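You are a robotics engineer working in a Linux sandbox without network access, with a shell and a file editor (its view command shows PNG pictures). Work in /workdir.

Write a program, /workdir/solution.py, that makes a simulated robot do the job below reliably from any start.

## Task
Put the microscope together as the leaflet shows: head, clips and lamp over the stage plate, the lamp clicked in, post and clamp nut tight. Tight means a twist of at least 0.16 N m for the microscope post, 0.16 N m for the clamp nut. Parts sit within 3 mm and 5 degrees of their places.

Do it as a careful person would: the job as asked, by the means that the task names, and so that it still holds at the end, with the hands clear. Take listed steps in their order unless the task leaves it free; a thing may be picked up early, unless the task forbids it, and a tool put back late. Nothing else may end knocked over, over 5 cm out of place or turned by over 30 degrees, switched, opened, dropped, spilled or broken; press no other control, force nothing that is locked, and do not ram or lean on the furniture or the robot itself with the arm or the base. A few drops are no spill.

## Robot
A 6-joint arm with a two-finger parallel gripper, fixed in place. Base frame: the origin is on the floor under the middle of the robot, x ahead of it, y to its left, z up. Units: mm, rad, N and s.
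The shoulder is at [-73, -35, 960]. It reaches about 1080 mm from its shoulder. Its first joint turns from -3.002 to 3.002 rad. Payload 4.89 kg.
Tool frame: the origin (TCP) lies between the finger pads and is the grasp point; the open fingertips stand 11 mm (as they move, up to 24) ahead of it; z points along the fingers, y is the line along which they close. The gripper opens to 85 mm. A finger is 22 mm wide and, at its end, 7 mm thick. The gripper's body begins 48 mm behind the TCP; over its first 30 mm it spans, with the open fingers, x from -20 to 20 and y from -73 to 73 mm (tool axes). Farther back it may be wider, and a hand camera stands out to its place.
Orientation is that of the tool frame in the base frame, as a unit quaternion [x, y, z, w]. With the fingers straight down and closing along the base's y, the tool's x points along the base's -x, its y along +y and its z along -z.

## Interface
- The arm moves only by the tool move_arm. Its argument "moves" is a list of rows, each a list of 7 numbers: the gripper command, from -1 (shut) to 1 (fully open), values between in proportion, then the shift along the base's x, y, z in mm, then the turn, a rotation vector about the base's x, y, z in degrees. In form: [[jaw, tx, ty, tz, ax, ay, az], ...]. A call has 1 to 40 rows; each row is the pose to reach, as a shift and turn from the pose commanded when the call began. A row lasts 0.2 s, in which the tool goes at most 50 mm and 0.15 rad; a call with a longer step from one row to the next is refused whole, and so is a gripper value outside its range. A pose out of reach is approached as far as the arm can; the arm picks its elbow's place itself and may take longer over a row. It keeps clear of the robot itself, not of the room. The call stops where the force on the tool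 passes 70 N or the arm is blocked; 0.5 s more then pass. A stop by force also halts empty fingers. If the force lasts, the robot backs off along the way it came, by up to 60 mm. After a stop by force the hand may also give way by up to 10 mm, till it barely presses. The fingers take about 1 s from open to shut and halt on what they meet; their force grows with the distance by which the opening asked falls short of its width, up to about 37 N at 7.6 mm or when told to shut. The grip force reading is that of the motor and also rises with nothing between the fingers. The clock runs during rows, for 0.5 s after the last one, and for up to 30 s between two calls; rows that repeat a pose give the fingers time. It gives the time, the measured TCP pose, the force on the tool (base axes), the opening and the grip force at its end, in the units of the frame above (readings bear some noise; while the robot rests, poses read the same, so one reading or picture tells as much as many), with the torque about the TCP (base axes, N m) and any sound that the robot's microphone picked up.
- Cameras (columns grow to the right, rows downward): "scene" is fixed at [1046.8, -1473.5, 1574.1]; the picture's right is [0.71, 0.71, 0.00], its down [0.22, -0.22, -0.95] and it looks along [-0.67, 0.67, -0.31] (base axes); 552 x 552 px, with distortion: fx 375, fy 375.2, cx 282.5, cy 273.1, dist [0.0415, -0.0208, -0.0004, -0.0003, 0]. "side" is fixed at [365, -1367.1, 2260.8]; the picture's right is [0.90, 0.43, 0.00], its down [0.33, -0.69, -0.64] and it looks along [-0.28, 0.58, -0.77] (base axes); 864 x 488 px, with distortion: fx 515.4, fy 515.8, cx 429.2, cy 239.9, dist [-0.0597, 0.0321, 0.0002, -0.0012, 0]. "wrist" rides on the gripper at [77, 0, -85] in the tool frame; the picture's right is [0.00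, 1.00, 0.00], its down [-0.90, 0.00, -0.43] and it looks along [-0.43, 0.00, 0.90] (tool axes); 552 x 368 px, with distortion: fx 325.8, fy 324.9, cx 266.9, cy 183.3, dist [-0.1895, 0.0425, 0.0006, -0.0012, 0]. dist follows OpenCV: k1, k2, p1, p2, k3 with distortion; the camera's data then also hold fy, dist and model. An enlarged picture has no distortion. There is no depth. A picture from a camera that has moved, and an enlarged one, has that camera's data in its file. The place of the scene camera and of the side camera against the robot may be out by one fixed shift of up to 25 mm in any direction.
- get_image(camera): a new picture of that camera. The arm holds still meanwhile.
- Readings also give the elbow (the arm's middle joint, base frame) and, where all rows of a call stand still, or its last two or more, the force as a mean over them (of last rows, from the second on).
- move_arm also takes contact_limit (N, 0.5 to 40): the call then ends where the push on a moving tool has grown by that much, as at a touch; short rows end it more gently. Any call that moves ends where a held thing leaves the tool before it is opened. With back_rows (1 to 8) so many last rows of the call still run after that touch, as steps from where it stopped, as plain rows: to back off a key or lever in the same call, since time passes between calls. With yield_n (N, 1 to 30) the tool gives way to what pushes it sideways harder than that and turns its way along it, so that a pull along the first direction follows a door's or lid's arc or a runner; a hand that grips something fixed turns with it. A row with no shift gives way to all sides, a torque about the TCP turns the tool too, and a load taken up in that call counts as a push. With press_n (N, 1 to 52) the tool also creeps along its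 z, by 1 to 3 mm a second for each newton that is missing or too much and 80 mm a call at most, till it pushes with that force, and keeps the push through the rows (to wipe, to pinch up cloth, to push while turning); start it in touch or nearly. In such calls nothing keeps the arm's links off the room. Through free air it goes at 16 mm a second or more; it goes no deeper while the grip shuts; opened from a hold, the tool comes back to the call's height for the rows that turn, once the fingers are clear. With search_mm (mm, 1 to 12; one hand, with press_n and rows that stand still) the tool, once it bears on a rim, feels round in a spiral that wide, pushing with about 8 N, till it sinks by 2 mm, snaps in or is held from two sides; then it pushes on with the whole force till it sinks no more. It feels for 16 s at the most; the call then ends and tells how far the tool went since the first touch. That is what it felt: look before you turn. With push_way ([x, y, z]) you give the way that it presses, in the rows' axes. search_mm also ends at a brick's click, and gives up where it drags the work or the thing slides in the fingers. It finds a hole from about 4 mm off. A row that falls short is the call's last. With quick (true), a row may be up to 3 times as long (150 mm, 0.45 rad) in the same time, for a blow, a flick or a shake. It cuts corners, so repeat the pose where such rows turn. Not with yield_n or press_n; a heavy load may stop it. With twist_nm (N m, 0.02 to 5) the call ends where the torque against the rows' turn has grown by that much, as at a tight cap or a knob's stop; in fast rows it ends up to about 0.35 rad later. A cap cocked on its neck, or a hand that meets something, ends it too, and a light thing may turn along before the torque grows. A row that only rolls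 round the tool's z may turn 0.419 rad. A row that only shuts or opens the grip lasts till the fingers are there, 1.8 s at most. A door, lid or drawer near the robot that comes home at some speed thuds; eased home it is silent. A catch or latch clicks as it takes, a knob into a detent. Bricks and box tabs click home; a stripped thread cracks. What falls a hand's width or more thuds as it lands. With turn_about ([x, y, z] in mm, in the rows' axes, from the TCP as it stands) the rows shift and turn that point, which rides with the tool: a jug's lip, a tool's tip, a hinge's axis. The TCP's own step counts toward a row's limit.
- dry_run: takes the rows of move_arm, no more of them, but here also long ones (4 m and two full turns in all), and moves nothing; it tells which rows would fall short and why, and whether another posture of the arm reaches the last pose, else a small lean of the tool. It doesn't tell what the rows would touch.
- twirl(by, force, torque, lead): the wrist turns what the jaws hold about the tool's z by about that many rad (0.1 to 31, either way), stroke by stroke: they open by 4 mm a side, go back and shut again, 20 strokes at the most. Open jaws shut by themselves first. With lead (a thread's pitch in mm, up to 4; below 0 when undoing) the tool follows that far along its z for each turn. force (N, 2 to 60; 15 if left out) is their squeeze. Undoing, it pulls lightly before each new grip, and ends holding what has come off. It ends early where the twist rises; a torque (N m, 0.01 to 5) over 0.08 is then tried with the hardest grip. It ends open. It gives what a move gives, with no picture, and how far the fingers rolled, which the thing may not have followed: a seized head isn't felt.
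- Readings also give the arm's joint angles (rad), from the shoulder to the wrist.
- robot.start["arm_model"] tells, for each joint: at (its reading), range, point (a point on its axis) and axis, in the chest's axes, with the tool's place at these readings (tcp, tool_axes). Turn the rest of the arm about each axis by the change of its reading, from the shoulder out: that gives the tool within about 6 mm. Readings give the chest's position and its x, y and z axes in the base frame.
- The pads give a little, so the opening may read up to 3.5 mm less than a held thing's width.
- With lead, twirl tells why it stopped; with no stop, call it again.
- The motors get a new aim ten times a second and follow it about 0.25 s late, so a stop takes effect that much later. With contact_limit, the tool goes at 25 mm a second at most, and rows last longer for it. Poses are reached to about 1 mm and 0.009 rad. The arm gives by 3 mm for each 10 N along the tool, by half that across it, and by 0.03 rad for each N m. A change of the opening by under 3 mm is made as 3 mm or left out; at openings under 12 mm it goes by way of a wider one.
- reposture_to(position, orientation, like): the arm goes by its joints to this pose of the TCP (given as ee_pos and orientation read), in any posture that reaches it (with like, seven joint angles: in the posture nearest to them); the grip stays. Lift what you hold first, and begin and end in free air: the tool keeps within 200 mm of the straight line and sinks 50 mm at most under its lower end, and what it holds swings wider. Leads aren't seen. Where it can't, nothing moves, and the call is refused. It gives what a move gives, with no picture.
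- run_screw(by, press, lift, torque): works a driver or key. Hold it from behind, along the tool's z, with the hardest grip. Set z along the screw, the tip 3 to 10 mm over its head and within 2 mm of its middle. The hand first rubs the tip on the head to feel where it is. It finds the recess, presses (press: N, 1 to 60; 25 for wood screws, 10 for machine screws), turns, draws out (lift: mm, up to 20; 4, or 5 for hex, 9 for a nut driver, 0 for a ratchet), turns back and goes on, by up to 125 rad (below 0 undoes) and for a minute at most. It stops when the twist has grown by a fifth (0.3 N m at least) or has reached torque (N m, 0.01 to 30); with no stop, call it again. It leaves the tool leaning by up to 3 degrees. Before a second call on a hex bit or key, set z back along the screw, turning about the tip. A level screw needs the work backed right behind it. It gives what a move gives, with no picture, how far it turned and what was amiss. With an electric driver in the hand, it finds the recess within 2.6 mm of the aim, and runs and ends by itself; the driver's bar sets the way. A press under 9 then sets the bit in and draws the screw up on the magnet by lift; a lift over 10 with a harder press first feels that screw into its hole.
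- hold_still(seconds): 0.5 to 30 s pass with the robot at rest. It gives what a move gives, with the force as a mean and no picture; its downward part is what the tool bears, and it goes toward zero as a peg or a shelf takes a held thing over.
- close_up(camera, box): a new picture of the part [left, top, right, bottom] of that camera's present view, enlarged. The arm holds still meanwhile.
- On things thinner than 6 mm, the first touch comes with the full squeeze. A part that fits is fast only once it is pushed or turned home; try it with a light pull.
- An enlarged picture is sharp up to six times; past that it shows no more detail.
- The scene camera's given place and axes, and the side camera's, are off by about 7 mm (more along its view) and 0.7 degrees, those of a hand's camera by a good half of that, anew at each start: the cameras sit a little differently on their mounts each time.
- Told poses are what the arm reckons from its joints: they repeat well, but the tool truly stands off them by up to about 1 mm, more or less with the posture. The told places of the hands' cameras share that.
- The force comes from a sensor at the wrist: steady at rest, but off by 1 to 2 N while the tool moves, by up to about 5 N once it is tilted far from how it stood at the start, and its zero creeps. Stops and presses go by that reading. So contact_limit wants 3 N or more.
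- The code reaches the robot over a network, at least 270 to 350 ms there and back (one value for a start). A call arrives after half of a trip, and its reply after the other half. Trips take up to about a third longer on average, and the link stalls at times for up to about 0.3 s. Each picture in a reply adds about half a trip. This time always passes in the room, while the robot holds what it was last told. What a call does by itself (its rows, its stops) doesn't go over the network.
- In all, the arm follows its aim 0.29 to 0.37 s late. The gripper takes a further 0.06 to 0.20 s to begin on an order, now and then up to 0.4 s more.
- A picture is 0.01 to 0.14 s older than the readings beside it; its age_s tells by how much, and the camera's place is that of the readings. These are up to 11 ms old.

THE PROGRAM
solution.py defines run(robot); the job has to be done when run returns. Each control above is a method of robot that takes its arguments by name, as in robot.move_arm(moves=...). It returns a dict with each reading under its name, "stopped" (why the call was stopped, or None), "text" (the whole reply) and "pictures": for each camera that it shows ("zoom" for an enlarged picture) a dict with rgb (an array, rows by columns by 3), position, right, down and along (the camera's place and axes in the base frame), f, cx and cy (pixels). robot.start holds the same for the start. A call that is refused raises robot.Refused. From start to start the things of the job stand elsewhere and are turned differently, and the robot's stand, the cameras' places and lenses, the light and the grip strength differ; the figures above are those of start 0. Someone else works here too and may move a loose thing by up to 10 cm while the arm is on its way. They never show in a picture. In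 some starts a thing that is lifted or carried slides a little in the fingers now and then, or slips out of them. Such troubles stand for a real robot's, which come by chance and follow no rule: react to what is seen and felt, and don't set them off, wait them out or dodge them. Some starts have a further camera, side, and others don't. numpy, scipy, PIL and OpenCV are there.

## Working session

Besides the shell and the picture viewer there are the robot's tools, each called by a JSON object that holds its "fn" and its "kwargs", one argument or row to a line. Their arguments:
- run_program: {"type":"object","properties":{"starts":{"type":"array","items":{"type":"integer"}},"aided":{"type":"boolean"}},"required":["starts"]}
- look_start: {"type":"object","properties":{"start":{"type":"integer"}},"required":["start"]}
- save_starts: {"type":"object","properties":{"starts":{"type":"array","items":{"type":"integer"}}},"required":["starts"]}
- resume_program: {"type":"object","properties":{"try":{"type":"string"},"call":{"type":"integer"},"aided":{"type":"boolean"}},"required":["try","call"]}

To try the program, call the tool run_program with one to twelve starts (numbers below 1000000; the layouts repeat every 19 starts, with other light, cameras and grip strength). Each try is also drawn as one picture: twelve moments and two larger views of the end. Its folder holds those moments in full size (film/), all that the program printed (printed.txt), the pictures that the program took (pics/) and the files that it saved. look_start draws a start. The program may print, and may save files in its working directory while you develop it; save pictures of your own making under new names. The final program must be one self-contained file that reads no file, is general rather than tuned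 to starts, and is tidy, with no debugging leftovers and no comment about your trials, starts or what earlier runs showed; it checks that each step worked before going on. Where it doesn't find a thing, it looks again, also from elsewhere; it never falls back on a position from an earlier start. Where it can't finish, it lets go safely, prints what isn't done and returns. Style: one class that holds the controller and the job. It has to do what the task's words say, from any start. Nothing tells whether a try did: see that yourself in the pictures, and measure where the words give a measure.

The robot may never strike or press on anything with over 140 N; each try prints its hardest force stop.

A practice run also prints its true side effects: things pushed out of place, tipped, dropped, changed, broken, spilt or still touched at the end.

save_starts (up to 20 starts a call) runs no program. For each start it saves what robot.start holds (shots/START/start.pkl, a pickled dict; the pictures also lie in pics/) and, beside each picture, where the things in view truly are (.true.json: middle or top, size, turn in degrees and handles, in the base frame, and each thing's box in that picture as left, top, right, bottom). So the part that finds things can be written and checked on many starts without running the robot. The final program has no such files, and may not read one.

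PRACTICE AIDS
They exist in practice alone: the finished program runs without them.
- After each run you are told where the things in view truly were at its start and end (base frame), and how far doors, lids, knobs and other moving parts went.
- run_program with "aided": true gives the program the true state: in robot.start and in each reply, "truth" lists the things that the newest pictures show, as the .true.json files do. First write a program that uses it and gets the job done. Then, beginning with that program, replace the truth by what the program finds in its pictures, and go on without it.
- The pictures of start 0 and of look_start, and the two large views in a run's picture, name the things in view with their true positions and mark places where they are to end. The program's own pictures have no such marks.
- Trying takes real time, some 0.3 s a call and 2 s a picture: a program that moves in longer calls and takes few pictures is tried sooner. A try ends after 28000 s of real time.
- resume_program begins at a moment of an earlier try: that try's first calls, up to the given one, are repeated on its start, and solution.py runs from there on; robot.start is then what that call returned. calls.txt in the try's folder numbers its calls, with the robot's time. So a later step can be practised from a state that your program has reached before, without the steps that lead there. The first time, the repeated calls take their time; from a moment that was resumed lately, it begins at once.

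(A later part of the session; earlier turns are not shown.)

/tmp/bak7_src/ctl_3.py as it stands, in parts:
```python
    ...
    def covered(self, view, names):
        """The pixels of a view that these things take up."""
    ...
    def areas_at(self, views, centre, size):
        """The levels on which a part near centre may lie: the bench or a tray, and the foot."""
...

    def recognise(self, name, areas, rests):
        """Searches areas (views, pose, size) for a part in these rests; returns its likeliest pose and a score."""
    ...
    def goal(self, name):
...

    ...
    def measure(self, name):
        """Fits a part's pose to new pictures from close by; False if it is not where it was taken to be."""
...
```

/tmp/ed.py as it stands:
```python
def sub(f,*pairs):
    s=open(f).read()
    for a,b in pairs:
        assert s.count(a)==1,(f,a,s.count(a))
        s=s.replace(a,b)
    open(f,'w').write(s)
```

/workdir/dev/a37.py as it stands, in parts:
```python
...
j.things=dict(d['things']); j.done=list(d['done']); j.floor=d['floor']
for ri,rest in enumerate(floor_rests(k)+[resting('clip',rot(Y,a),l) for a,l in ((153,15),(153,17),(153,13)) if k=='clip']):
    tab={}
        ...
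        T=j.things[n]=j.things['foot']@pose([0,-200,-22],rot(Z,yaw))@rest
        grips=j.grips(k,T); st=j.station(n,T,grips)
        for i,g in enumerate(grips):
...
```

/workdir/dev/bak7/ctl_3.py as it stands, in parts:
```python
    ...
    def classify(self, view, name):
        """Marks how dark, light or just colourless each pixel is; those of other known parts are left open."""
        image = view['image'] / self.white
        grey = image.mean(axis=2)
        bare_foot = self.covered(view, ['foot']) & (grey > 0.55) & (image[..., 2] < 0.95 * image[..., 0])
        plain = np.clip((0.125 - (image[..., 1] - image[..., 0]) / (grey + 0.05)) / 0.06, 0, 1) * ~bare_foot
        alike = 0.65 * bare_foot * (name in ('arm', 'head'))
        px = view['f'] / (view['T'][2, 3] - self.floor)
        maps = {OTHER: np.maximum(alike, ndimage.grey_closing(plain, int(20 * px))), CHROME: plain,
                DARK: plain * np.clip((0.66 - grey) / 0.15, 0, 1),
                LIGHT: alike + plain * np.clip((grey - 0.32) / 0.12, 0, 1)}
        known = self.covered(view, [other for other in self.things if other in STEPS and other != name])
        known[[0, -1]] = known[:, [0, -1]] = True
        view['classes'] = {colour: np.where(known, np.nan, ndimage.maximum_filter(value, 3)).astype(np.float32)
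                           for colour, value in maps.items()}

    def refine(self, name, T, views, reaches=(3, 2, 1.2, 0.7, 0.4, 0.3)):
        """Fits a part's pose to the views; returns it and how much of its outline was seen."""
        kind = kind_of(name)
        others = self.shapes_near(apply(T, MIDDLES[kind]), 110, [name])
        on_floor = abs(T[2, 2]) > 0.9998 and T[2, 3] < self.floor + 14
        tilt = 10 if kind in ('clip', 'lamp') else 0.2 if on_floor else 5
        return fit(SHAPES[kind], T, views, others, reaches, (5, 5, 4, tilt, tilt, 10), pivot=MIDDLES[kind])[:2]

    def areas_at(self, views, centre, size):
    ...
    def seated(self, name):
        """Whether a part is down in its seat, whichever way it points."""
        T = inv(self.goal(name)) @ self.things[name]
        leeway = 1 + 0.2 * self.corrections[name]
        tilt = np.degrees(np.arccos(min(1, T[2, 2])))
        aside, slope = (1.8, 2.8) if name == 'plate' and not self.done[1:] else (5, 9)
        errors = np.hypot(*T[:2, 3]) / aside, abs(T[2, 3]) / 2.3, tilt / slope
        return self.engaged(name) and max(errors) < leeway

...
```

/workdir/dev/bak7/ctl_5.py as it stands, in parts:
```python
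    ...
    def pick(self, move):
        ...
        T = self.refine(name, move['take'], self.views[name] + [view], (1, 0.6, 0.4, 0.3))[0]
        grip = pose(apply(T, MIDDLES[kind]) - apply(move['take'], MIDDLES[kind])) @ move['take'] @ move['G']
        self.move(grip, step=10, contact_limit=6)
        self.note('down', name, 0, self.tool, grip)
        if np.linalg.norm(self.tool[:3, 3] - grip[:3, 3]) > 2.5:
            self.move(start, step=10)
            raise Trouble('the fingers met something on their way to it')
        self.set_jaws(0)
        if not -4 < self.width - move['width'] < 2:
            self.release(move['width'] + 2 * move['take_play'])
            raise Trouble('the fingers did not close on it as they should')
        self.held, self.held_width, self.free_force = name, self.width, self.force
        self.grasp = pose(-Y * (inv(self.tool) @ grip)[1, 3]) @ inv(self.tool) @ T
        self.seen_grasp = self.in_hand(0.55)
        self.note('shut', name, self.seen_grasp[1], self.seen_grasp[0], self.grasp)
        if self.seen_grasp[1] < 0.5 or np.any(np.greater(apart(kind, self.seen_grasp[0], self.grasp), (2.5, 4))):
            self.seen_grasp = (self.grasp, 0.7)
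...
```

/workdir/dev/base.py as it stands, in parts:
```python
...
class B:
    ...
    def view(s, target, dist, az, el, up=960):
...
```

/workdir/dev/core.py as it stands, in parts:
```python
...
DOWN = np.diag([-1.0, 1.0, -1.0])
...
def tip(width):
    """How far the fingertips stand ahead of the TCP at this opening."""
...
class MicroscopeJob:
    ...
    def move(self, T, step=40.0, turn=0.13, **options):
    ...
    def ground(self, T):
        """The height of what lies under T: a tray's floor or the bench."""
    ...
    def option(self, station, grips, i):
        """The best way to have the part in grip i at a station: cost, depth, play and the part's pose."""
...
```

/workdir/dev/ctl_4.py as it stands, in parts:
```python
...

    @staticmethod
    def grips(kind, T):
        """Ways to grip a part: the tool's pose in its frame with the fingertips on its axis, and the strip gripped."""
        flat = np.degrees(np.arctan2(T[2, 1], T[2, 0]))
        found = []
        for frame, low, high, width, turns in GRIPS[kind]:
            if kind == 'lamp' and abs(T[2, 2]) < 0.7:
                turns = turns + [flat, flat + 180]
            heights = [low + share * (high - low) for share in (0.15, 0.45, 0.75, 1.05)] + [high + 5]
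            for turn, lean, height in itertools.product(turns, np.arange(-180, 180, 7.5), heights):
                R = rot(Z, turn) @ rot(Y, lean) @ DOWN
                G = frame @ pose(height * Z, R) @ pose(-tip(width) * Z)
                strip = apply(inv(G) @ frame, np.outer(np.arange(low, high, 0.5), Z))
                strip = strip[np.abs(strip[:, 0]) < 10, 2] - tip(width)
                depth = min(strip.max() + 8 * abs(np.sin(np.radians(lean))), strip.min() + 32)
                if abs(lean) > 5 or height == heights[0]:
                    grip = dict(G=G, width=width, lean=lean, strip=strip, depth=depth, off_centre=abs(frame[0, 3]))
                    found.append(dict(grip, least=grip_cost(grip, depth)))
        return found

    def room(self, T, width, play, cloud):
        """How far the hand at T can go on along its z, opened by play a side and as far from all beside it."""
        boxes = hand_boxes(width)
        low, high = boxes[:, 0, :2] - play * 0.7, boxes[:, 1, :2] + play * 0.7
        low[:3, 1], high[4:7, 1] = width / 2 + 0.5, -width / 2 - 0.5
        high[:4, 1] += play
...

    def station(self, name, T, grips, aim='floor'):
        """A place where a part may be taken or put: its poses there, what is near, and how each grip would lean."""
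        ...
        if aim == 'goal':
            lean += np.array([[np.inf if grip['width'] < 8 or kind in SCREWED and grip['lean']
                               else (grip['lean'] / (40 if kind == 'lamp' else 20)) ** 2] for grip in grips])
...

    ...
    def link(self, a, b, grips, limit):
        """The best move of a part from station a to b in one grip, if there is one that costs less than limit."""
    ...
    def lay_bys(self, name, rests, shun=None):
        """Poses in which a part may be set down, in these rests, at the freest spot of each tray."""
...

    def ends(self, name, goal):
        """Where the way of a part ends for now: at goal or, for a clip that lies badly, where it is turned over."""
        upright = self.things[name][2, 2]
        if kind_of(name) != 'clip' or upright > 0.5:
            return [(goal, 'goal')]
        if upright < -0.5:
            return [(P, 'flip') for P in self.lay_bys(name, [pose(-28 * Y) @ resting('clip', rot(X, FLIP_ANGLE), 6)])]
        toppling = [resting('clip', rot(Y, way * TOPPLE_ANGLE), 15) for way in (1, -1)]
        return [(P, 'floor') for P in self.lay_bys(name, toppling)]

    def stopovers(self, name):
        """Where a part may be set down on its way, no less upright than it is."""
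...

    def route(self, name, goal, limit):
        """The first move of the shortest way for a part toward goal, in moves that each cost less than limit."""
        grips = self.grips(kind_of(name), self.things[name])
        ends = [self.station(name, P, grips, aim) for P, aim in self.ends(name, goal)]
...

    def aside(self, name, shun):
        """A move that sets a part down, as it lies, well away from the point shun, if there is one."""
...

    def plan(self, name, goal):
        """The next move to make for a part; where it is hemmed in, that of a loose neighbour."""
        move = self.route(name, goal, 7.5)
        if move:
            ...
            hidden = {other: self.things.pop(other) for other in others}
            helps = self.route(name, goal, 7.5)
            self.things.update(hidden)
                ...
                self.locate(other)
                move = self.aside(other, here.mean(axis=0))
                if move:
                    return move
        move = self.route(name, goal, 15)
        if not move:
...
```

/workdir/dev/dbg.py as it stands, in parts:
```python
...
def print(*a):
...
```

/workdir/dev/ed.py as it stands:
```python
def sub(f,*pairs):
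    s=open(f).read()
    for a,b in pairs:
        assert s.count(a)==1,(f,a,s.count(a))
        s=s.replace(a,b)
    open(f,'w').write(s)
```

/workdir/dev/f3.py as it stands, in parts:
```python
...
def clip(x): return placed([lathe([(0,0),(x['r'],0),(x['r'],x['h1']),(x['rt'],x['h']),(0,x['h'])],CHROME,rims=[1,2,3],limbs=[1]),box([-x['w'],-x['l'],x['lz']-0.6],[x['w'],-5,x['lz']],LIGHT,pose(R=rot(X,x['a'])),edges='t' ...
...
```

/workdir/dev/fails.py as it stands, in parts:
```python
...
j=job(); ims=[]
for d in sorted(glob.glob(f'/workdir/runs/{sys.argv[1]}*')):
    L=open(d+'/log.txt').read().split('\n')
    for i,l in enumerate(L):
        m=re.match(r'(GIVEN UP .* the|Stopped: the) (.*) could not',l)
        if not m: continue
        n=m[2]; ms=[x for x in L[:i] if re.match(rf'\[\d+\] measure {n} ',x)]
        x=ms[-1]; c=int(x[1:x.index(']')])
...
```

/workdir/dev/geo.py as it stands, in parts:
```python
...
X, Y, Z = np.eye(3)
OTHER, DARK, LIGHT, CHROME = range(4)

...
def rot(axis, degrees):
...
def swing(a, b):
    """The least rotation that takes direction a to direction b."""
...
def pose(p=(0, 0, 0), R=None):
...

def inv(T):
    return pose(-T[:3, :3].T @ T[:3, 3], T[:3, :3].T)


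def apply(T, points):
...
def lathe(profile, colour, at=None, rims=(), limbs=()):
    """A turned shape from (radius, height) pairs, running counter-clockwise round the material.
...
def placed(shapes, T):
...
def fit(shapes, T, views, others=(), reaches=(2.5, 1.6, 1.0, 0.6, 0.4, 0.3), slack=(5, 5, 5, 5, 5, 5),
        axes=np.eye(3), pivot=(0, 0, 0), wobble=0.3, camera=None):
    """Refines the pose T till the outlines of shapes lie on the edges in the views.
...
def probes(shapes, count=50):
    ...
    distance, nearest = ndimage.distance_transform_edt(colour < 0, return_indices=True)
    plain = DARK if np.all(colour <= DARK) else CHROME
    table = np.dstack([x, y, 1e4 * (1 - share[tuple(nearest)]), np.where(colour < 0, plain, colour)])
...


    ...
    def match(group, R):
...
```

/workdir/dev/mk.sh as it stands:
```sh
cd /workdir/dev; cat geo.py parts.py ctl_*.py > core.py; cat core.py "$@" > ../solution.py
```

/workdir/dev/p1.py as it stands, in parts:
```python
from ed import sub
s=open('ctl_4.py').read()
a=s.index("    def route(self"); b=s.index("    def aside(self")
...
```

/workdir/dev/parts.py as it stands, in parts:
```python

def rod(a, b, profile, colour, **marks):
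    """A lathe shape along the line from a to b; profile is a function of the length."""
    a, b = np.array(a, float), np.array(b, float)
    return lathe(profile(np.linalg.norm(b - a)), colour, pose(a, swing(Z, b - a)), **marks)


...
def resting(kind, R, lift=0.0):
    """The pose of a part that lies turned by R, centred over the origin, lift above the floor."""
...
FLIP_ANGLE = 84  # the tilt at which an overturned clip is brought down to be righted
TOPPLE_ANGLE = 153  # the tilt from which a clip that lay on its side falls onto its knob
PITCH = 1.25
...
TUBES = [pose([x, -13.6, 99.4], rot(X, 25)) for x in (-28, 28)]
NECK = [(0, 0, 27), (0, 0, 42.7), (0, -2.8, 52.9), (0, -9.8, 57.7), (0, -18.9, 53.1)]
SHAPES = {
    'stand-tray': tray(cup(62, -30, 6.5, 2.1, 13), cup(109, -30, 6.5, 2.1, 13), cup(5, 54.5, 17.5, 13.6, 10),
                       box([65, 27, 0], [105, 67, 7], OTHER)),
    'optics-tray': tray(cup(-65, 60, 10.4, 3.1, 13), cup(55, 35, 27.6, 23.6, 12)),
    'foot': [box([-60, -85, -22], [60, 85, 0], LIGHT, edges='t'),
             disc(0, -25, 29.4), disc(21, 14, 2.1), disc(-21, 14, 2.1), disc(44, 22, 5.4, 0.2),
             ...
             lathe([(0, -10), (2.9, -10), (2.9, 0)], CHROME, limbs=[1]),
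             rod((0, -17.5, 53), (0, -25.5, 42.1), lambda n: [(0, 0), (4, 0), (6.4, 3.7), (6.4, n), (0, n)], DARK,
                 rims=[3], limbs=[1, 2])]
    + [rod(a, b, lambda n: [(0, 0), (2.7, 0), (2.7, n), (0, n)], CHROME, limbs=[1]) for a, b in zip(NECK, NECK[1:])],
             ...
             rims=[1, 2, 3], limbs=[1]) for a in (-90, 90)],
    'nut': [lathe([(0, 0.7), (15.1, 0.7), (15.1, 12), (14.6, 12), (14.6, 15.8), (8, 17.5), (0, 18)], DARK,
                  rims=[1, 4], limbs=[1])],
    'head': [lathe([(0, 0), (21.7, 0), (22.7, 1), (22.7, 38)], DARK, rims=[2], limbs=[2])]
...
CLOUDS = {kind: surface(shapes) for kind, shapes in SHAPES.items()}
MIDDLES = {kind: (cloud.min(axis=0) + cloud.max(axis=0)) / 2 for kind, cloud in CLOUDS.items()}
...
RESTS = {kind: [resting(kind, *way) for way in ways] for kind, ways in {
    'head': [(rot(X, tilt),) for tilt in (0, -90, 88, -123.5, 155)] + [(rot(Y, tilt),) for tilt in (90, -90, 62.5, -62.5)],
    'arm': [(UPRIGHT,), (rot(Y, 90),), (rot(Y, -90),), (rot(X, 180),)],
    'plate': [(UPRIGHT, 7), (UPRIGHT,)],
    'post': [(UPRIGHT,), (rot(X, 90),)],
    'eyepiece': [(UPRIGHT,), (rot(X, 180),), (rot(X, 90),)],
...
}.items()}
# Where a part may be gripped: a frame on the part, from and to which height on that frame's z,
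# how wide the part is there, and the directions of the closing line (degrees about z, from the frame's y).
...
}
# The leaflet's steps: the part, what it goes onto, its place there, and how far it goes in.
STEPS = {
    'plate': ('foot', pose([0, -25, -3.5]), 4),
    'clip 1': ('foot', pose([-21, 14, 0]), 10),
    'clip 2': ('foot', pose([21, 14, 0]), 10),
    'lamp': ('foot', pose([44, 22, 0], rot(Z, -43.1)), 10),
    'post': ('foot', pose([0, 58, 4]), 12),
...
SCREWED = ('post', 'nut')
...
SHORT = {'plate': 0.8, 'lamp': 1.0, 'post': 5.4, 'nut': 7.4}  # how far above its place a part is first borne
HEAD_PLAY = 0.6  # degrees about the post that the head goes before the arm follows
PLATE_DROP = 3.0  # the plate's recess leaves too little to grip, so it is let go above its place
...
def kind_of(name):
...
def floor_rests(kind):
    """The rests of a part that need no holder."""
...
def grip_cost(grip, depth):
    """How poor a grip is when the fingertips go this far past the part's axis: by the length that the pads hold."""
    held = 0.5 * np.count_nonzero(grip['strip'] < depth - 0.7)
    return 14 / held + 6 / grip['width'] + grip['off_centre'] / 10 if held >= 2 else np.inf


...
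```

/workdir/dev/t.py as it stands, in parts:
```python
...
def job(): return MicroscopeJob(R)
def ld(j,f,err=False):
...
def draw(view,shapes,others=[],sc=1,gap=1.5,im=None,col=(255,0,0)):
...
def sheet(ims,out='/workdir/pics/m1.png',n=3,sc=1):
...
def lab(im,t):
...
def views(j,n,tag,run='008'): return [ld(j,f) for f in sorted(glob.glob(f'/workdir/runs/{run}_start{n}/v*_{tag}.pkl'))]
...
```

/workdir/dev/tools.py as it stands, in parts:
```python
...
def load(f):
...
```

View /workdir/pics/m1.png

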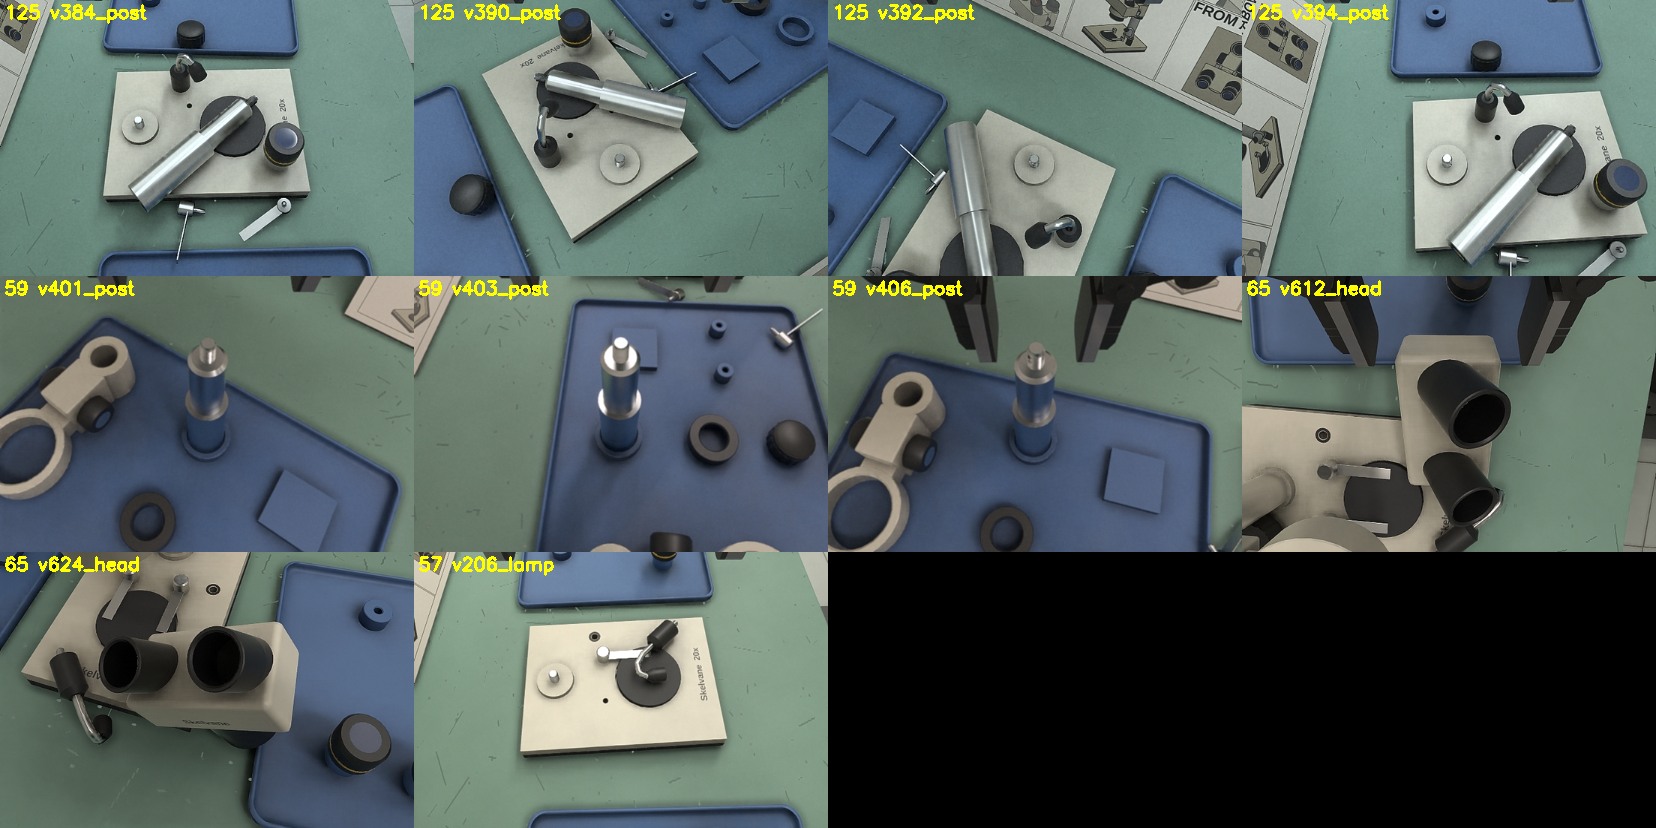

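```bash
cd /workdir/dev; grep -h "shut head" /workdir/runs/04*/log.txt | awk '{print $NF}' | sort | uniq -c | tr '\n' ' '; python - <<'EOF'
from ed import sub
s=open('parts.py').read()
a=s.index("# Where a part may be gripped"); b=s.index("# The leaflet's steps")
s=s[:a]+'''# Where a part may be gripped: a frame on the part, from and to which height on that frame's z, how wide the part is
# there, and the directions of the closing line (degrees about z, from the frame's y; LEVEL for the level ones).
LEVEL = None
GRIPS = {
    'plate': [(pose(), 0.5, 7, 58, [0])],
    'clip': [(pose(), 0, 12, 12, [90, 270]), (pose(), 4, 12, 12, [0, 180])],
    'lamp': [(pose(), 0, 24.8, 18, [90, 270, 6, -6, 174, 186, LEVEL]), (pose(), 30.5, 43, 5.4, [6, -6, 174, 186, LEVEL])],
    'post': [(pose(), 85, 118, 20, [0]), (pose(), 35, 70, 26, [0])],
    'ring': [(pose(), 0.5, 11.5, 36, [0])],
    'arm': [(pose(-15.4 * Y), 27, 40, 66.8, [0, 180])],
    'nut': [(pose(), 1, 15, 30, [0])],
    'head': [(pose(), 42, 69, 50, [0, 180]), (pose(), 4, 27, 45.4, [90, 270])],
    'eyepiece': [(pose(), 22, 42, 28.6, [0])],
}
# Further grips, good enough to move a part that lies badly but not to fit it.
MAKESHIFTS = {
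    'plate': [(pose(3.6 * Z, rot(X, 90)), 14, 28, 7.3, [0, 180])],
    'clip': [(pose(), -9, -0.5, 3.8, [0, 90, 180, 270, LEVEL]), (pose(3.2 * Z, rot(X, 90)), 18, 44, 0.8, [0, 180])],
    'lamp': [(along(*BULB), 3.7, 13.5, 12.8, [LEVEL])]
    + [(along(a, b), 0, 9, 5.4, [LEVEL]) for a, b in zip(NECK[1:], NECK[2:])],
    'post': [(pose(), 3, 35, 26, [0]), (pose(), 122, 133, 7.8, [0])],
    'ring': [(pose(6 * Z, rot(X, 90)), 10.5, 18, 10.5, [0, 180])],
    'arm': [(pose(-15.4 * Y), 2, 9, 66.8, [0, 180]), (pose(), 1, 39, 36, [90, 270, LEVEL]),
            (pose(-83 * Y), 9, 26, 59, [90, 270, LEVEL])],
    'nut': [(pose(9.3 * Z, rot(X, 90)), -8, 8, 17.3, [0, 180])],
    'head': [(tube, -24, -1, 29, [90, 270, LEVEL]) for tube in TUBES],
    'eyepiece': [(pose(), 1, 19, 22.4, [0])],
}
'''+s[b:]
open('parts.py','w').write(s)
sub('parts.py',("14 / held + 6 / grip['width'] + grip['off_centre'] / 10 if","14 / held + 6 / max(grip['width'], 2) if"),
("TOPPLE_ANGLE = 153","TOPPLE_ANGLE = 156"),
('''def rod(a, b, profile, colour, **marks):
    """A lathe shape along the line from a to b; profile is a function of the length."""
    a, b = np.array(a, float), np.array(b, float)
    return lathe(profile(np.linalg.norm(b - a)), colour, pose(a, swing(Z, b - a)), **marks)
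''','''def along(a, b):
    """A frame at a whose z points to b."""
    return pose(a, swing(Z, np.subtract(b, a)))


def rod(a, b, profile, colour, **marks):
    """A lathe shape along the line from a to b; profile is a function of the length."""
    return lathe(profile(np.linalg.norm(np.subtract(b, a))), colour, along(a, b), **marks)
'''),
("SHAPES = {\n","BULB = [(0, -17.5, 53), (0, -25.5, 42.1)]\nSHAPES = {\n"),
("""             rod((0, -17.5, 53), (0, -25.5, 42.1), lambda n: [(0, 0), (4, 0), (6.4, 3.7), (6.4, n), (0, n)], DARK,
                 rims=[3], limbs=[1, 2])]""","""             rod(*BULB, lambda n: [(0, 0), (4, 0), (6.4, 3.7), (6.4, n), (0, n)], DARK, rims=[3], limbs=[1, 2])]"""),
("""    'nut': [lathe([(0, 0.7), (15.1, 0.7), (15.1, 12), (14.6, 12), (14.6, 15.8), (8, 17.5), (0, 18)], DARK,
                  rims=[1, 4], limbs=[1])],""","""    'nut': [lathe([(0, 12), (4.9, 12), (4.9, 0.7), (15.1, 0.7), (15.1, 12), (14.6, 12), (14.6, 15.8), (8, 17.5), (0, 18)],
                  DARK, rims=[2, 3, 6], limbs=[3])],"""))
s=open('ctl_4.py').read()
a=s.index("    @staticmethod\n    def grips"); b=s.index("    def room(self")
s=s[:a]+'''    @staticmethod
    def grips(kind, T, makeshifts):
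        """Ways to grip a part: the tool's pose in its frame with the fingertips on its axis, and the strip gripped."""
        found = []
        for i, (frame, low, high, width, turns) in enumerate(GRIPS[kind] + MAKESHIFTS[kind] * makeshifts):
            makeshift = i >= len(GRIPS[kind])
            up = (T @ frame)[2, :3]
            if LEVEL in turns:
                turns = turns[:-1] + [np.degrees(np.arctan2(up[1], up[0])) + way for way in (0, 180) if abs(up[2]) < 0.7]
            heights = np.linspace(low - 4, high + 4, 5) if makeshift else low + np.arange(0.15, 1.1, 0.3) * (high - low)
            for turn, lean, height in itertools.product(turns, np.arange(-180, 180, 7.5), heights):
                G = frame @ pose(height * Z, rot(Z, turn) @ rot(Y, lean) @ DOWN) @ pose(-tip(width) * Z)
                strip = apply(inv(G) @ frame, np.outer(np.arange(low, high, 0.5), Z))
                strip = strip[np.abs(strip[:, 0]) < 10, 2] - tip(width)
                depth = min(strip.max() + 8 * abs(np.sin(np.radians(lean))), strip.min() + 32)
                if abs(lean) > 5 or height == heights[0]:
                    grip = dict(G=G, width=width, lean=lean, strip=strip, depth=depth, firm=width > 8 and not makeshift)
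                    found.append(dict(grip, least=grip_cost(grip, depth)))
        return found

'''+s[b:]
a=s.index("    def aside(self"); b=s.index("    def plan(self")
s=s[:a]+'''    def aside(self, name, shun, limit):
        """A move that sets a part down, as it lies, well away from the point shun, if there is one."""
        kind, T = kind_of(name), self.things[name]
        grips = self.grips(kind, T, limit > EASY)
        start, best = self.station(name, T, grips), None
        rests = [rest for rest in floor_rests(kind) if abs(rest[2, 2] - T[2, 2]) < 0.2]
        for P in self.lay_bys(name, rests + [resting(kind, T[:3, :3], 2)] * (limit > EASY), shun):
            best = self.link(start, self.station(name, P, grips), grips, best['cost'] - 0.2 if best else limit + 1.5) or best
        return best

'''+s[b:]
open('ctl_4.py','w').write(s)
sub('ctl_4.py',("np.inf if grip['width'] < 8 or kind in SCREWED","np.inf if not grip['firm'] or kind in SCREWED"),
("grips = self.grips(kind_of(name), self.things[name])","grips = self.grips(kind_of(name), self.things[name], limit > EASY)"),
("move = self.route(name, goal, 7.5)","move = self.route(name, goal, EASY)"),("helps = self.route(name, goal, 7.5)","helps = self.route(name, goal, EASY)"),
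("self.aside(other, here.mean(axis=0))","self.aside(other, here.mean(axis=0), EASY)"),
("move = self.route(name, goal, 15)","move = self.route(name, goal, HARD) or self.aside(name, here.mean(axis=0), HARD)"),
("TOPPLE_ANGLE), 15)","TOPPLE_ANGLE), 1)"))
sub('parts.py',("HEAD_PLAY =","EASY, HARD = 7.5, 15  # the most that a move may cost: as a rule, and as a last resort\nHEAD_PLAY ="))
sub('geo.py',("OTHER, DARK, LIGHT, CHROME = range(4)","OTHER, DARK, LIGHT, CHROME, STRAY_DARK = range(5)"),
("plain = DARK if np.all(colour <= DARK) else CHROME","plain = STRAY_DARK if np.all(colour <= DARK) else CHROME"))
s=open('ctl_3.py').read()
a=s.index("        bare_foot = self"); b=s.index("        known[[0, -1]]")
s=s[:a]+'''        stage = ['plate'] if 'plate' in self.done and name != 'plate' else []
        bare_foot = self.covered(view, ['foot']) & (grey > 0.55) & (image[..., 2] < 0.95 * image[..., 0])
        bare_stage = self.covered(view, stage) & (grey < 0.5)
        plain = np.clip((0.125 - (image[..., 1] - image[..., 0]) / (grey + 0.05)) / 0.06, 0, 1) * ~(bare_foot | bare_stage)
        dark = plain * np.clip((0.66 - grey) / 0.15, 0, 1)
        alike = 0.65 * (bare_foot if name in ('arm', 'head') else bare_stage * (kind_of(name) not in ('clip', 'post')))
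        px = view['f'] / (view['T'][2, 3] - self.floor)
        maps = {OTHER: np.maximum(alike, ndimage.grey_closing(plain, int(20 * px))), CHROME: plain, STRAY_DARK: dark,
                DARK: dark + alike * bare_stage, LIGHT: alike * bare_foot + plain * np.clip((grey - 0.32) / 0.12, 0, 1)}
        known = self.covered(view, [other for other in self.things if other in STEPS and other not in [name] + stage])
'''+s[b:]
open('ctl_3.py','w').write(s)
sub('ctl_3.py',("""        return fit(SHAPES[kind], T, views, others, reaches, (5, 5, 4, tilt, tilt, 10), pivot=MIDDLES[kind])[:2]
""","""        T, support = fit(SHAPES[kind], T, views, others, reaches, (5, 5, 4, tilt, tilt, 10), pivot=MIDDLES[kind])[:2]
        x, y, z = apply(inv(self.things['foot']) @ T, CLOUDS[kind]).T
        sunk = np.mean((z < -27) | (z < -7) & (np.abs(x) < 57) & (np.abs(y) < 82))
        return T, support * (sunk < 0.1)
"""),("Fits a part's pose to the views; returns it and how much of its outline was seen.","Fits a part's pose to the views; returns it and how much of its outline was seen, none if it can't lie there."))
sub('ctl_5.py',("if not -4 < self.width - move['width'] < 2:","if not -4 < self.width - move['width'] < (2 if move['aim'] == 'goal' else 5):"))
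EOF
sh mk.sh dbg.py r10.py; cat > a38.py <<'EOF'
# re-plan the given-up cases offline
from t import *
import sys,re
j=job()
for d in sorted(glob.glob(f'/workdir/runs/{sys.argv[1]}*'))[int(sys.argv[2])::2]:
    L=open(d+'/log.txt').read().split('\n')
    for i,l in enumerate(L):
        m=re.match(r'(GIVEN UP .* the|Stopped: the) (.*) could not',l)
        if not m: continue
        n=m[2]; k=kind_of(n); x=[x for x in L[:i] if re.match(rf'\[\d+\] measure {n} ',x)][-1]; c=int(x[1:x.index(']')])
        f=sorted(glob.glob(d+'/v*.pkl'),key=lambda f:int(re.search(r'/v(\d+)',f)[1])); f=[g for g in f if int(re.search(r'/v(\d+)',g)[1])<=c][-1]
        D=pickle.load(open(f,'rb')); j.things=dict(D['things']); j.done=D['done']; j.floor=D['floor']
        if n not in j.things or n=='post': continue
        t0=time.time(); txt=''
        j.locate=lambda o:None
        for step in range(7):
            try: m=j.plan(n,pose(PLATE_DROP*Z*(n=='plate'))@j.goal(n))
            except Trouble as e: txt+='FAIL'; break
            txt+=f"{m['name'][:4]+':' if m['name']!=n else ''}{m['aim']}(w{m['width']:.0f} c{m['cost']:.0f} tilt{np.degrees(np.arccos(m['put'][2,2].clip(-1,1))):.0f}) "
            if m['aim']=='goal': break
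            j.things[m['name']]=m['put'] if m['aim']!='flip' else pose([*m['put'][:2,3],j.floor+4])@RESTS['clip'][1]
            if k=='clip' and -0.93<m['put'][2,2]<-0.9: j.things[n]=pose([*m['put'][:2,3],j.floor+4],rot(Z,np.degrees(np.arctan2(m['put'][1,1],m['put'][0,1]))+90))@RESTS['clip'][2]
        print(d.split('/')[-1],n,txt,'%.0fs'%(time.time()-t0),flush=True)
EOF
(timeout 560 python a38.py 042 0 > o1.txt 2>&1 & timeout 560 python a38.py 042 1 > o2.txt 2>&1; wait); cat o1.txt o2.txt
```

```text
     11 w=49.9       4 w=50.0 042_start125 clip 1 floor(w4 c8 tilt156) flip(w12 c5 tilt84) goal(w12 c3 tilt0)  4s
042_start125 clip 2 FAIL 5s
042_start59 clip 1 floor(w4 c16 tilt111) floor(w4 c6 tilt156) flip(w12 c7 tilt84) goal(w12 c3 tilt0)  14s
042_start59 clip 2 floor(w4 c12 tilt156) floor(w12 c4 tilt168) flip(w12 c4 tilt84) goal(w12 c3 tilt0)  13s
042_start59 lamp floor(w5 c12 tilt90) goal(w18 c5 tilt0)  5s
042_start65 lamp FAIL 8s
042_start65 nut FAIL 6s
042_start65 head floor(w50 c3 tilt0) goal(w50 c1 tilt1)  1s
042_start57 clip 1 floor(w4 c14 tilt156) floor(w12 c5 tilt168) flip(w12 c5 tilt84) goal(w12 c3 tilt0)  13s
042_start57 lamp FAIL 8s
042_start57 nut goal(w30 c1 tilt0)  0s
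042_start63 clip 2 floor(w4 c12 tilt156) flip(w12 c5 tilt84) goal(w12 c3 tilt0)  14s
042_start63 arm floor(w36 c1 tilt180) floor(w36 c1 tilt180) floor(w36 c1 tilt180) floor(w36 c1 tilt180) floor(w36 c1 tilt180) floor(w36 c1 tilt180) floor(w36 c1 tilt180)  48s
042_start67 clip 1 FAIL 6s
042_start67 clip 2 floor(w1 c7 tilt90) floor(w4 c12 tilt156) floor(w12 c5 tilt168) flip(w12 c4 tilt84) goal(w12 c3 tilt0)  22s
042_start67 arm floor(w36 c1 tilt180) FAIL 10s
```

```bash
cd /workdir/dev; sed -i 's/grips=j.grips(k,T)/grips=j.grips(k,T,True)/; s/((153,15),(153,17),(153,13))/((156,1),)/' a37.py; python a37.py arm | cut -c1-700 | tail -3; python a37.py "clip 1" | tail -3 | cut -c1-700; cat > a39.py <<'EOF'
from t import *
import sys
j=job(); D=pickle.load(open(glob.glob(f'/workdir/runs/{sys.argv[1]}/v{sys.argv[2]}_*')[0],'rb')); n=sys.argv[3]; k=kind_of(n)
j.things=dict(D['things']); j.done=D['done']; j.floor=D['floor']; T=j.things[n]; print(T, j.floor, j.ground(T))
grips=j.grips(k,T,True); st=j.station(n,T,grips); out=[]
for i,g in enumerate(grips):
    if st['lean'][i].min()<1:
        P=st['poses'][st['lean'][i].argmin()]; near=np.vstack([st['cloud'],apply(P,CLOUDS[k][::2])])
        out.append((-j.room(P@g['G'],g['width'],2,near),g['width'],g['lean'],g['strip'].min().round(1),g['least'],apply(g['G'],tip(g['width'])*Z).round(1),j.option(st,grips,i)[:3]))
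for o in sorted(out,key=lambda o:o[0])[:8]: print(o)
EOF
python a39.py 042_start67 166 "clip 1"
```

```text
1 [-1.  0.  0.] 67y-90:3 67y-82:3 67y-75:3 67y-68:3 67y-60:3 67y-53:4 67y-52:4 67y-45:4 67y-38:4 67y-37:7 67y-30:5
2 [1. 0. 0.] 67y30:5 67y37:4 67y38:7 67y45:4 67y52:3 67y53:4 67y60:3 67y68:3 67y75:3 67y82:3 67y90:3
3 [ 0.  0. -1.] 36x-180:1 36x-172:1 36x-165:1 36x-158:1 36x-150:1 36x-142:1 36x-135:2 36x-128:2 36x-120:4 36x120:3 36x128:2 36x135:2 36x142:1 36x150:1 36x158:1 36x165:1 36x172:1 36x180:1 59x-180:1 59x-172:1 59x-165:1 59x-158:1 59x-150:1 59x-142:2 59x-135:2 59x-128:2 59x-120:3 59x128:5 59x135:2 59x142:2 59x150:1 59x158:1 59x165:1 59x172:1 59x180:1 67y-180:3 67y-172:4 67y-165:7 67y-158:10 67y158:10 67y165:7 67y172:4 67y180:3
2 [-1.  0.  0.] 1y-111:6 1y-90:4 1y-69:6 1y90:6 4y-143:10 4y-142:10 4y-98:7 4y-97:7 4y-90:7
3 [1. 0. 0.] 1y-111:6 1y-90:6 1y-69:6 1y90:4 4y90:7 4y97:7 4y98:7
4 [-0.41  0.   -0.91] 4x-180:6 4x-172:6 4x-165:6 4x-158:7 4x-150:8 4x-142:11 4x142:11 4x150:8 4x158:7 4x165:6 4x172:6 4x180:6 4y-180:4 4y-172:4 4y-165:4 4y-158:4 4y-150:5 4y-142:6 4y-135:9 4y-105:8 4y-98:8 4y-90:9 4y150:9 4y158:6 4y165:5 4y172:4 4y180:4 12x-180:6 12x-172:6 12x-165:8 12x-158:11 12x158:11 12x165:8 12x172:6 12x180:5
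[[ -0.03   0.48  -0.87 217.83]
 [ -0.09   0.87   0.49 722.67]
 [  1.     0.09   0.01 751.47]
 [  0.     0.     0.     1.  ]] 740.8136793146389 744.8136793146389
(np.float64(2.916976634091962), 3.8, np.float64(90.0), np.float64(0.0), np.float64(3.912280701754386), array([  0.,   0., -13.]), (inf, 0, 0))
(np.float64(2.9169766340920757), 3.8, np.float64(-90.0), np.float64(0.0), np.float64(3.912280701754386), array([  0.,   0., -13.]), (inf, 0, 0))
(np.float64(2.976028737373883), 3.8, np.float64(82.5), np.float64(-1.3), np.float64(3.7327935222672064), array([  0.,   0., -13.]), (inf, 0, 0))
(np.float64(2.976028737373883), 3.8, np.float64(-82.5), np.float64(-1.3), np.float64(3.7327935222672064), array([  0.,   0., -13.]), (inf, 0, 0))
(np.float64(3.5155734106446475), 3.8, np.float64(105.0), np.float64(1.0), np.float64(3.7327935222672064), array([  0.,   0., -13.]), (inf, 0, 0))
(np.float64(3.515573410644761), 3.8, np.float64(-105.0), np.float64(1.0), np.float64(3.7327935222672064), array([  0.,   0., -13.]), (inf, 0, 0))
(np.float64(3.6400240920234745), 3.8, np.float64(97.5), np.float64(0.5), np.float64(3.7327935222672064), array([  0.,   0., -13.]), (inf, 0, 0))
(np.float64(3.6400240920235882), 3.8, np.float64(-97.5), np.float64(0.5), np.float64(3.7327935222672064), array([  0.,   0., -13.]), (inf, 0, 0))
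```

```bash
cd /workdir/dev; python - <<'EOF'
from ed import sub
sub('parts.py',("""    'arm': [(pose(-15.4 * Y), 2, 9, 66.8, [0, 180]), (pose(), 1, 39, 36, [90, 270, LEVEL]),
            (pose(-83 * Y), 9, 26, 59, [90, 270, LEVEL])],""","""    'arm': [(pose(), 1, 39, 36, [90, 270, LEVEL]), (pose(-83 * Y), 9, 26, 59, [90, 270, LEVEL])],"""),
("(pose(), -9, -0.5, 3.8,","(pose(), -9.5, -0.5, 3.8,"),
("TOPPLE_ANGLE = 156  # the tilt from which a clip that lay on its side falls onto its knob\n",""),
("# Where a part may be gripped","""# A part tilted by more than this many degrees is set down in one of these poses, to tip into a better rest.
TOPPLES = {'clip': (60, [resting('clip', rot(Y, tilt), 1) for tilt in (156, -156)]),
           'arm': (135, [resting('arm', rot(X, 65), 1)])}
# Where a part may be gripped"""))
s=open('ctl_4.py').read()
a=s.index("    def ends(self"); b=s.index("    def stopovers(self")
s=s[:a]+'''    def ends(self, name, goal):
        """Where the way of a part ends for now: at goal or, for one that lies badly, where it is turned over."""
        kind, tilt = kind_of(name), tilt_of(self.things[name])
        if kind == 'clip' and tilt > 125:
            return [(P, 'flip') for P in self.lay_bys(name, [pose(-28 * Y) @ resting(kind, rot(X, FLIP_ANGLE), 6)])]
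        if kind in TOPPLES and tilt > TOPPLES[kind][0]:
            return [(P, 'floor') for P in self.lay_bys(name, TOPPLES[kind][1])]
        return [(goal, 'goal')]

'''+s[b:]
open('ctl_4.py','w').write(s)
sub('ctl_4.py',("np.linspace(low - 4, high + 4, 5)","np.linspace(low - 5, high + 5, 5)"))
sub('geo.py',("def inv(T):",'''def tilt_of(T):
    """The angle in degrees between the z of T and the upright."""
    return np.degrees(np.arccos(np.clip(T[2, 2], -1, 1)))


def inv(T):'''))
sub('ctl_3.py',("        tilt = np.degrees(np.arccos(min(1, T[2, 2])))\n",""),("tilt / slope","tilt_of(T) / slope"))
EOF
sh mk.sh dbg.py r10.py; sed -i "s/            if k=='clip' and -0.93/            if k=='arm' and 0.41<m['put'][2,2]<0.43: j.things[n]=pose([*m['put'][:2,3],j.floor+4])@RESTS['arm'][0]\n            if k=='clip' and -0.93/; s/if n not in j.things or n=='post'/if n not in j.things or k not in sys.argv[3:]/" a38.py
cat > a40.py <<'EOF'
# replay of the search after a drop, on the saved views
from t import *
import sys,re
j=job(); ims=[]
def num(f): return int(re.search(r'/v(\d+)',f)[1])
for case in sys.argv[2:]:
    st,n=case.split(':'); n=n.replace('_',' '); d=f'/workdir/runs/{sys.argv[1]}_start{st}'; k=kind_of(n)
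    L=open(d+'/log.txt').read().split('\n'); i=next(i for i,l in enumerate(L) if f'DROP {n} ' in l)
    near=np.array(L[i].split('at [')[1].strip(']').split(),float)
    cs=[(int(l[1:l.index(']')]),l.split()[1]) for l in L[i:] if re.match(rf'\[\d+\] (search|measure) {n} ',l)]
    F=sorted(glob.glob(d+'/v*.pkl'),key=num)
    c=next(c for c,w in cs if w=='search'); fs=[f for f in F if num(f)<=c][-3:]
    D=pickle.load(open(fs[0],'rb')); j.things=dict(D['things']); j.done=D['done']; j.floor=D['floor']; j.white=D['white']; j.things.pop(n,None)
    vs=[ld(j,f,True) for f in fs]; t0=time.time()
    T,score=j.recognise(n,j.areas_at(vs,near,280),RESTS[k])
    txt=f'{st} {n} search {score:.2f} {apply(T,MIDDLES[k]).round() if T is not None else None}'
    ims.append(lab(cv2.resize(draw(vs[0],placed(SHAPES[k],T) if T is not None else None,gap=3),(414,276)),case))
    if T is not None:
        rest=[f for f in F if num(f)>c]; j.things[n]=T
        def look(p,count=2,*a):
            global rest
            o=[ld(j,f,True) for f in rest[:count]]; rest=rest[count:]; return o
        j.look=look; j.note=lambda w,nm,s,T: globals().update(last=(s,T))
        j.measure(n); s,T=last
        txt+=f' measure {s:.2f} {apply(T,MIDDLES[k]).round()} tilt {tilt_of(T):.0f}'
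        ims.append(lab(cv2.resize(draw(j.views[n][0],placed(SHAPES[k],T),gap=3),(414,276)),f'{s:.2f}'))
    print(txt,'%.0fs'%(time.time()-t0),flush=True)
sheet(ims,n=4)
EOF
(timeout 560 python a38.py 042 1 arm > o1.txt 2>&1 & timeout 560 python a40.py 042 57:lamp 125:post 65:lamp 65:nut 57:nut 67:clip_2 125:clip_2 > o2.txt 2>&1; wait); cat o1.txt o2.txt
```

```text
042_start63 arm floor(w36 c1 tilt180) floor(w36 c4 tilt65) goal(w67 c2 tilt0)  10s
042_start67 arm floor(w36 c1 tilt180) floor(w36 c4 tilt65) goal(w67 c2 tilt0)  6s
57 lamp search 0.48 [272. 654. 771.] measure 0.71 [272. 654. 774.] tilt 82 2s
125 post search 0.38 [238. 681. 774.] measure 1.00 [236. 681. 774.] tilt 88 3s
65 lamp search 0.31 [259. 537. 769.] measure 0.75 [252. 537. 761.] tilt 92 15s
Traceback (most recent call last):
  File "/workdir/dev/a40.py", line 12, in <module>
    c=next(c for c,w in cs if w=='search'); fs=[f for f in F if num(f)<=c][-3:]
StopIteration
```

View /workdir/pics/m1.png

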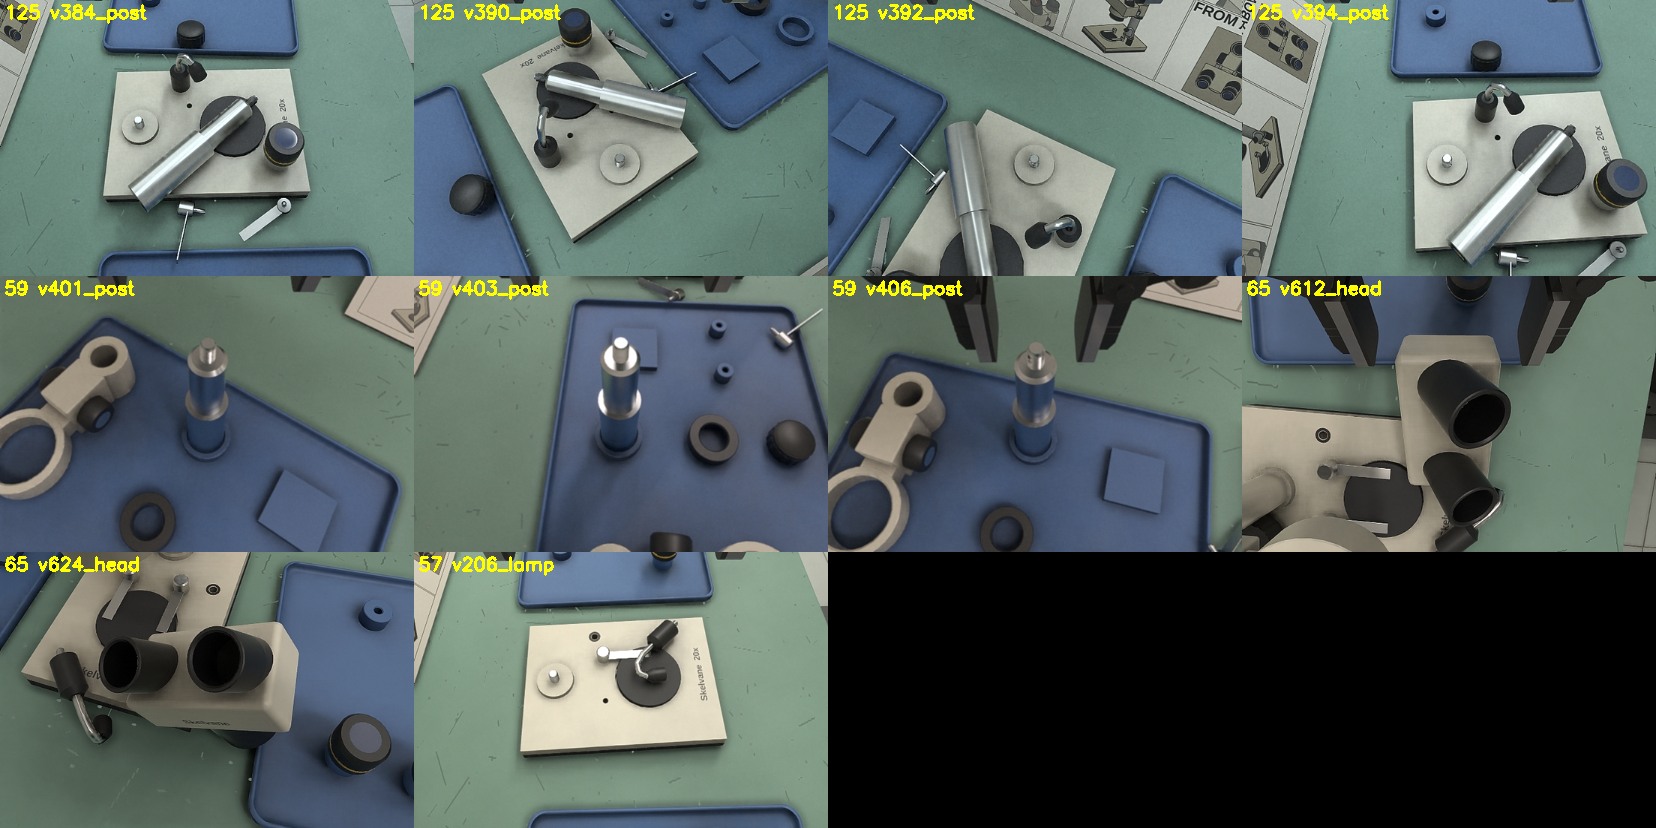

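```bash
cd /workdir/dev; python a40.py 042 57:nut 67:clip_2 125:clip_2; sed -n '/DROP nut/,$p' /workdir/runs/042_start65/log.txt | head -6 | cut -c1-130; sed -n '/DROP clip 2/,$p' /workdir/runs/042_start125/log.txt | grep -v "^   " | head -12 | cut -c1-130
```

```text
57 nut search 0.68 [ 69. 785. 753.] measure 0.76 [ 69. 786. 753.] tilt 178 1s
[523] DROP nut row 16/20 at [363.2 632.1 930. ]
nut: dropped on purpose
[528] foot foot 0.93 [-0.1  0.4 -0. ] [ 0.   0.  -0.1] at [322.1 591.  758.6] tilt 0
[538] measure nut 0.93 GOAL [ -31.1   12.6 -130.6] [-170.1  -55.3   -1. ]
nut: there is no way to grip it
[542] foot foot 0.88 [ 0.4 -0.1  0. ] [-0.   0.  -0.1] at [322.1 590.3 758.6] tilt 0
[177] DROP clip 2 row 17/23 at [ 65.  746.1 810.6]
clip 2: dropped on purpose
[182] foot foot 0.98 [ 0.2  0.2 -0. ] [-0.   0.  -0.1] at [251.4 661.3 757.9] tilt 0
[188] search clip 2 0.41  at [204.2 696.6 746. ] tilt 82
[192] measure clip 2 0.67 [-1.6  0.9 -0.6] [-0.6 -5.5  3.2] at [205.1 697.2 745.3] tilt 88
[192] plan clip 2 floor cost 8.0 lean (5 8) w 12 held 5.0 play 2 3.5
[195] before clip 2 0.59 [ 0.3  0.3 -0. ] [ 0.3  0.3 -0.2] at [205.4 697.3 745.5] tilt 87
[196] down clip 2 0.00 [-0.1 -0.5 -4.2] [0.4 0.1 0.1] F=[-0.4  1.   0.8]
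clip 2: the fingers met something on their way to it
[201] foot foot 0.98 [ 0.1  0.3 -0. ] [0.  0.  0.1] at [251.3 661.4 757.9] tilt 0
[205] measure clip 2 0.63 [1.1 0.1 0.4] [ 0.8  0.1 -1.5] at [205.  697.3 745.9] tilt 88
[205] plan clip 2 floor cost 7.2 lean (5 8) w 12 held 5.0 play 3.5 3.5Traceback (most recent call last):
  File "/workdir/dev/a40.py", line 12, in <module>
    c=next(c for c,w in cs if w=='search'); fs=[f for f in F if num(f)<=c][-3:]
StopIteration
```

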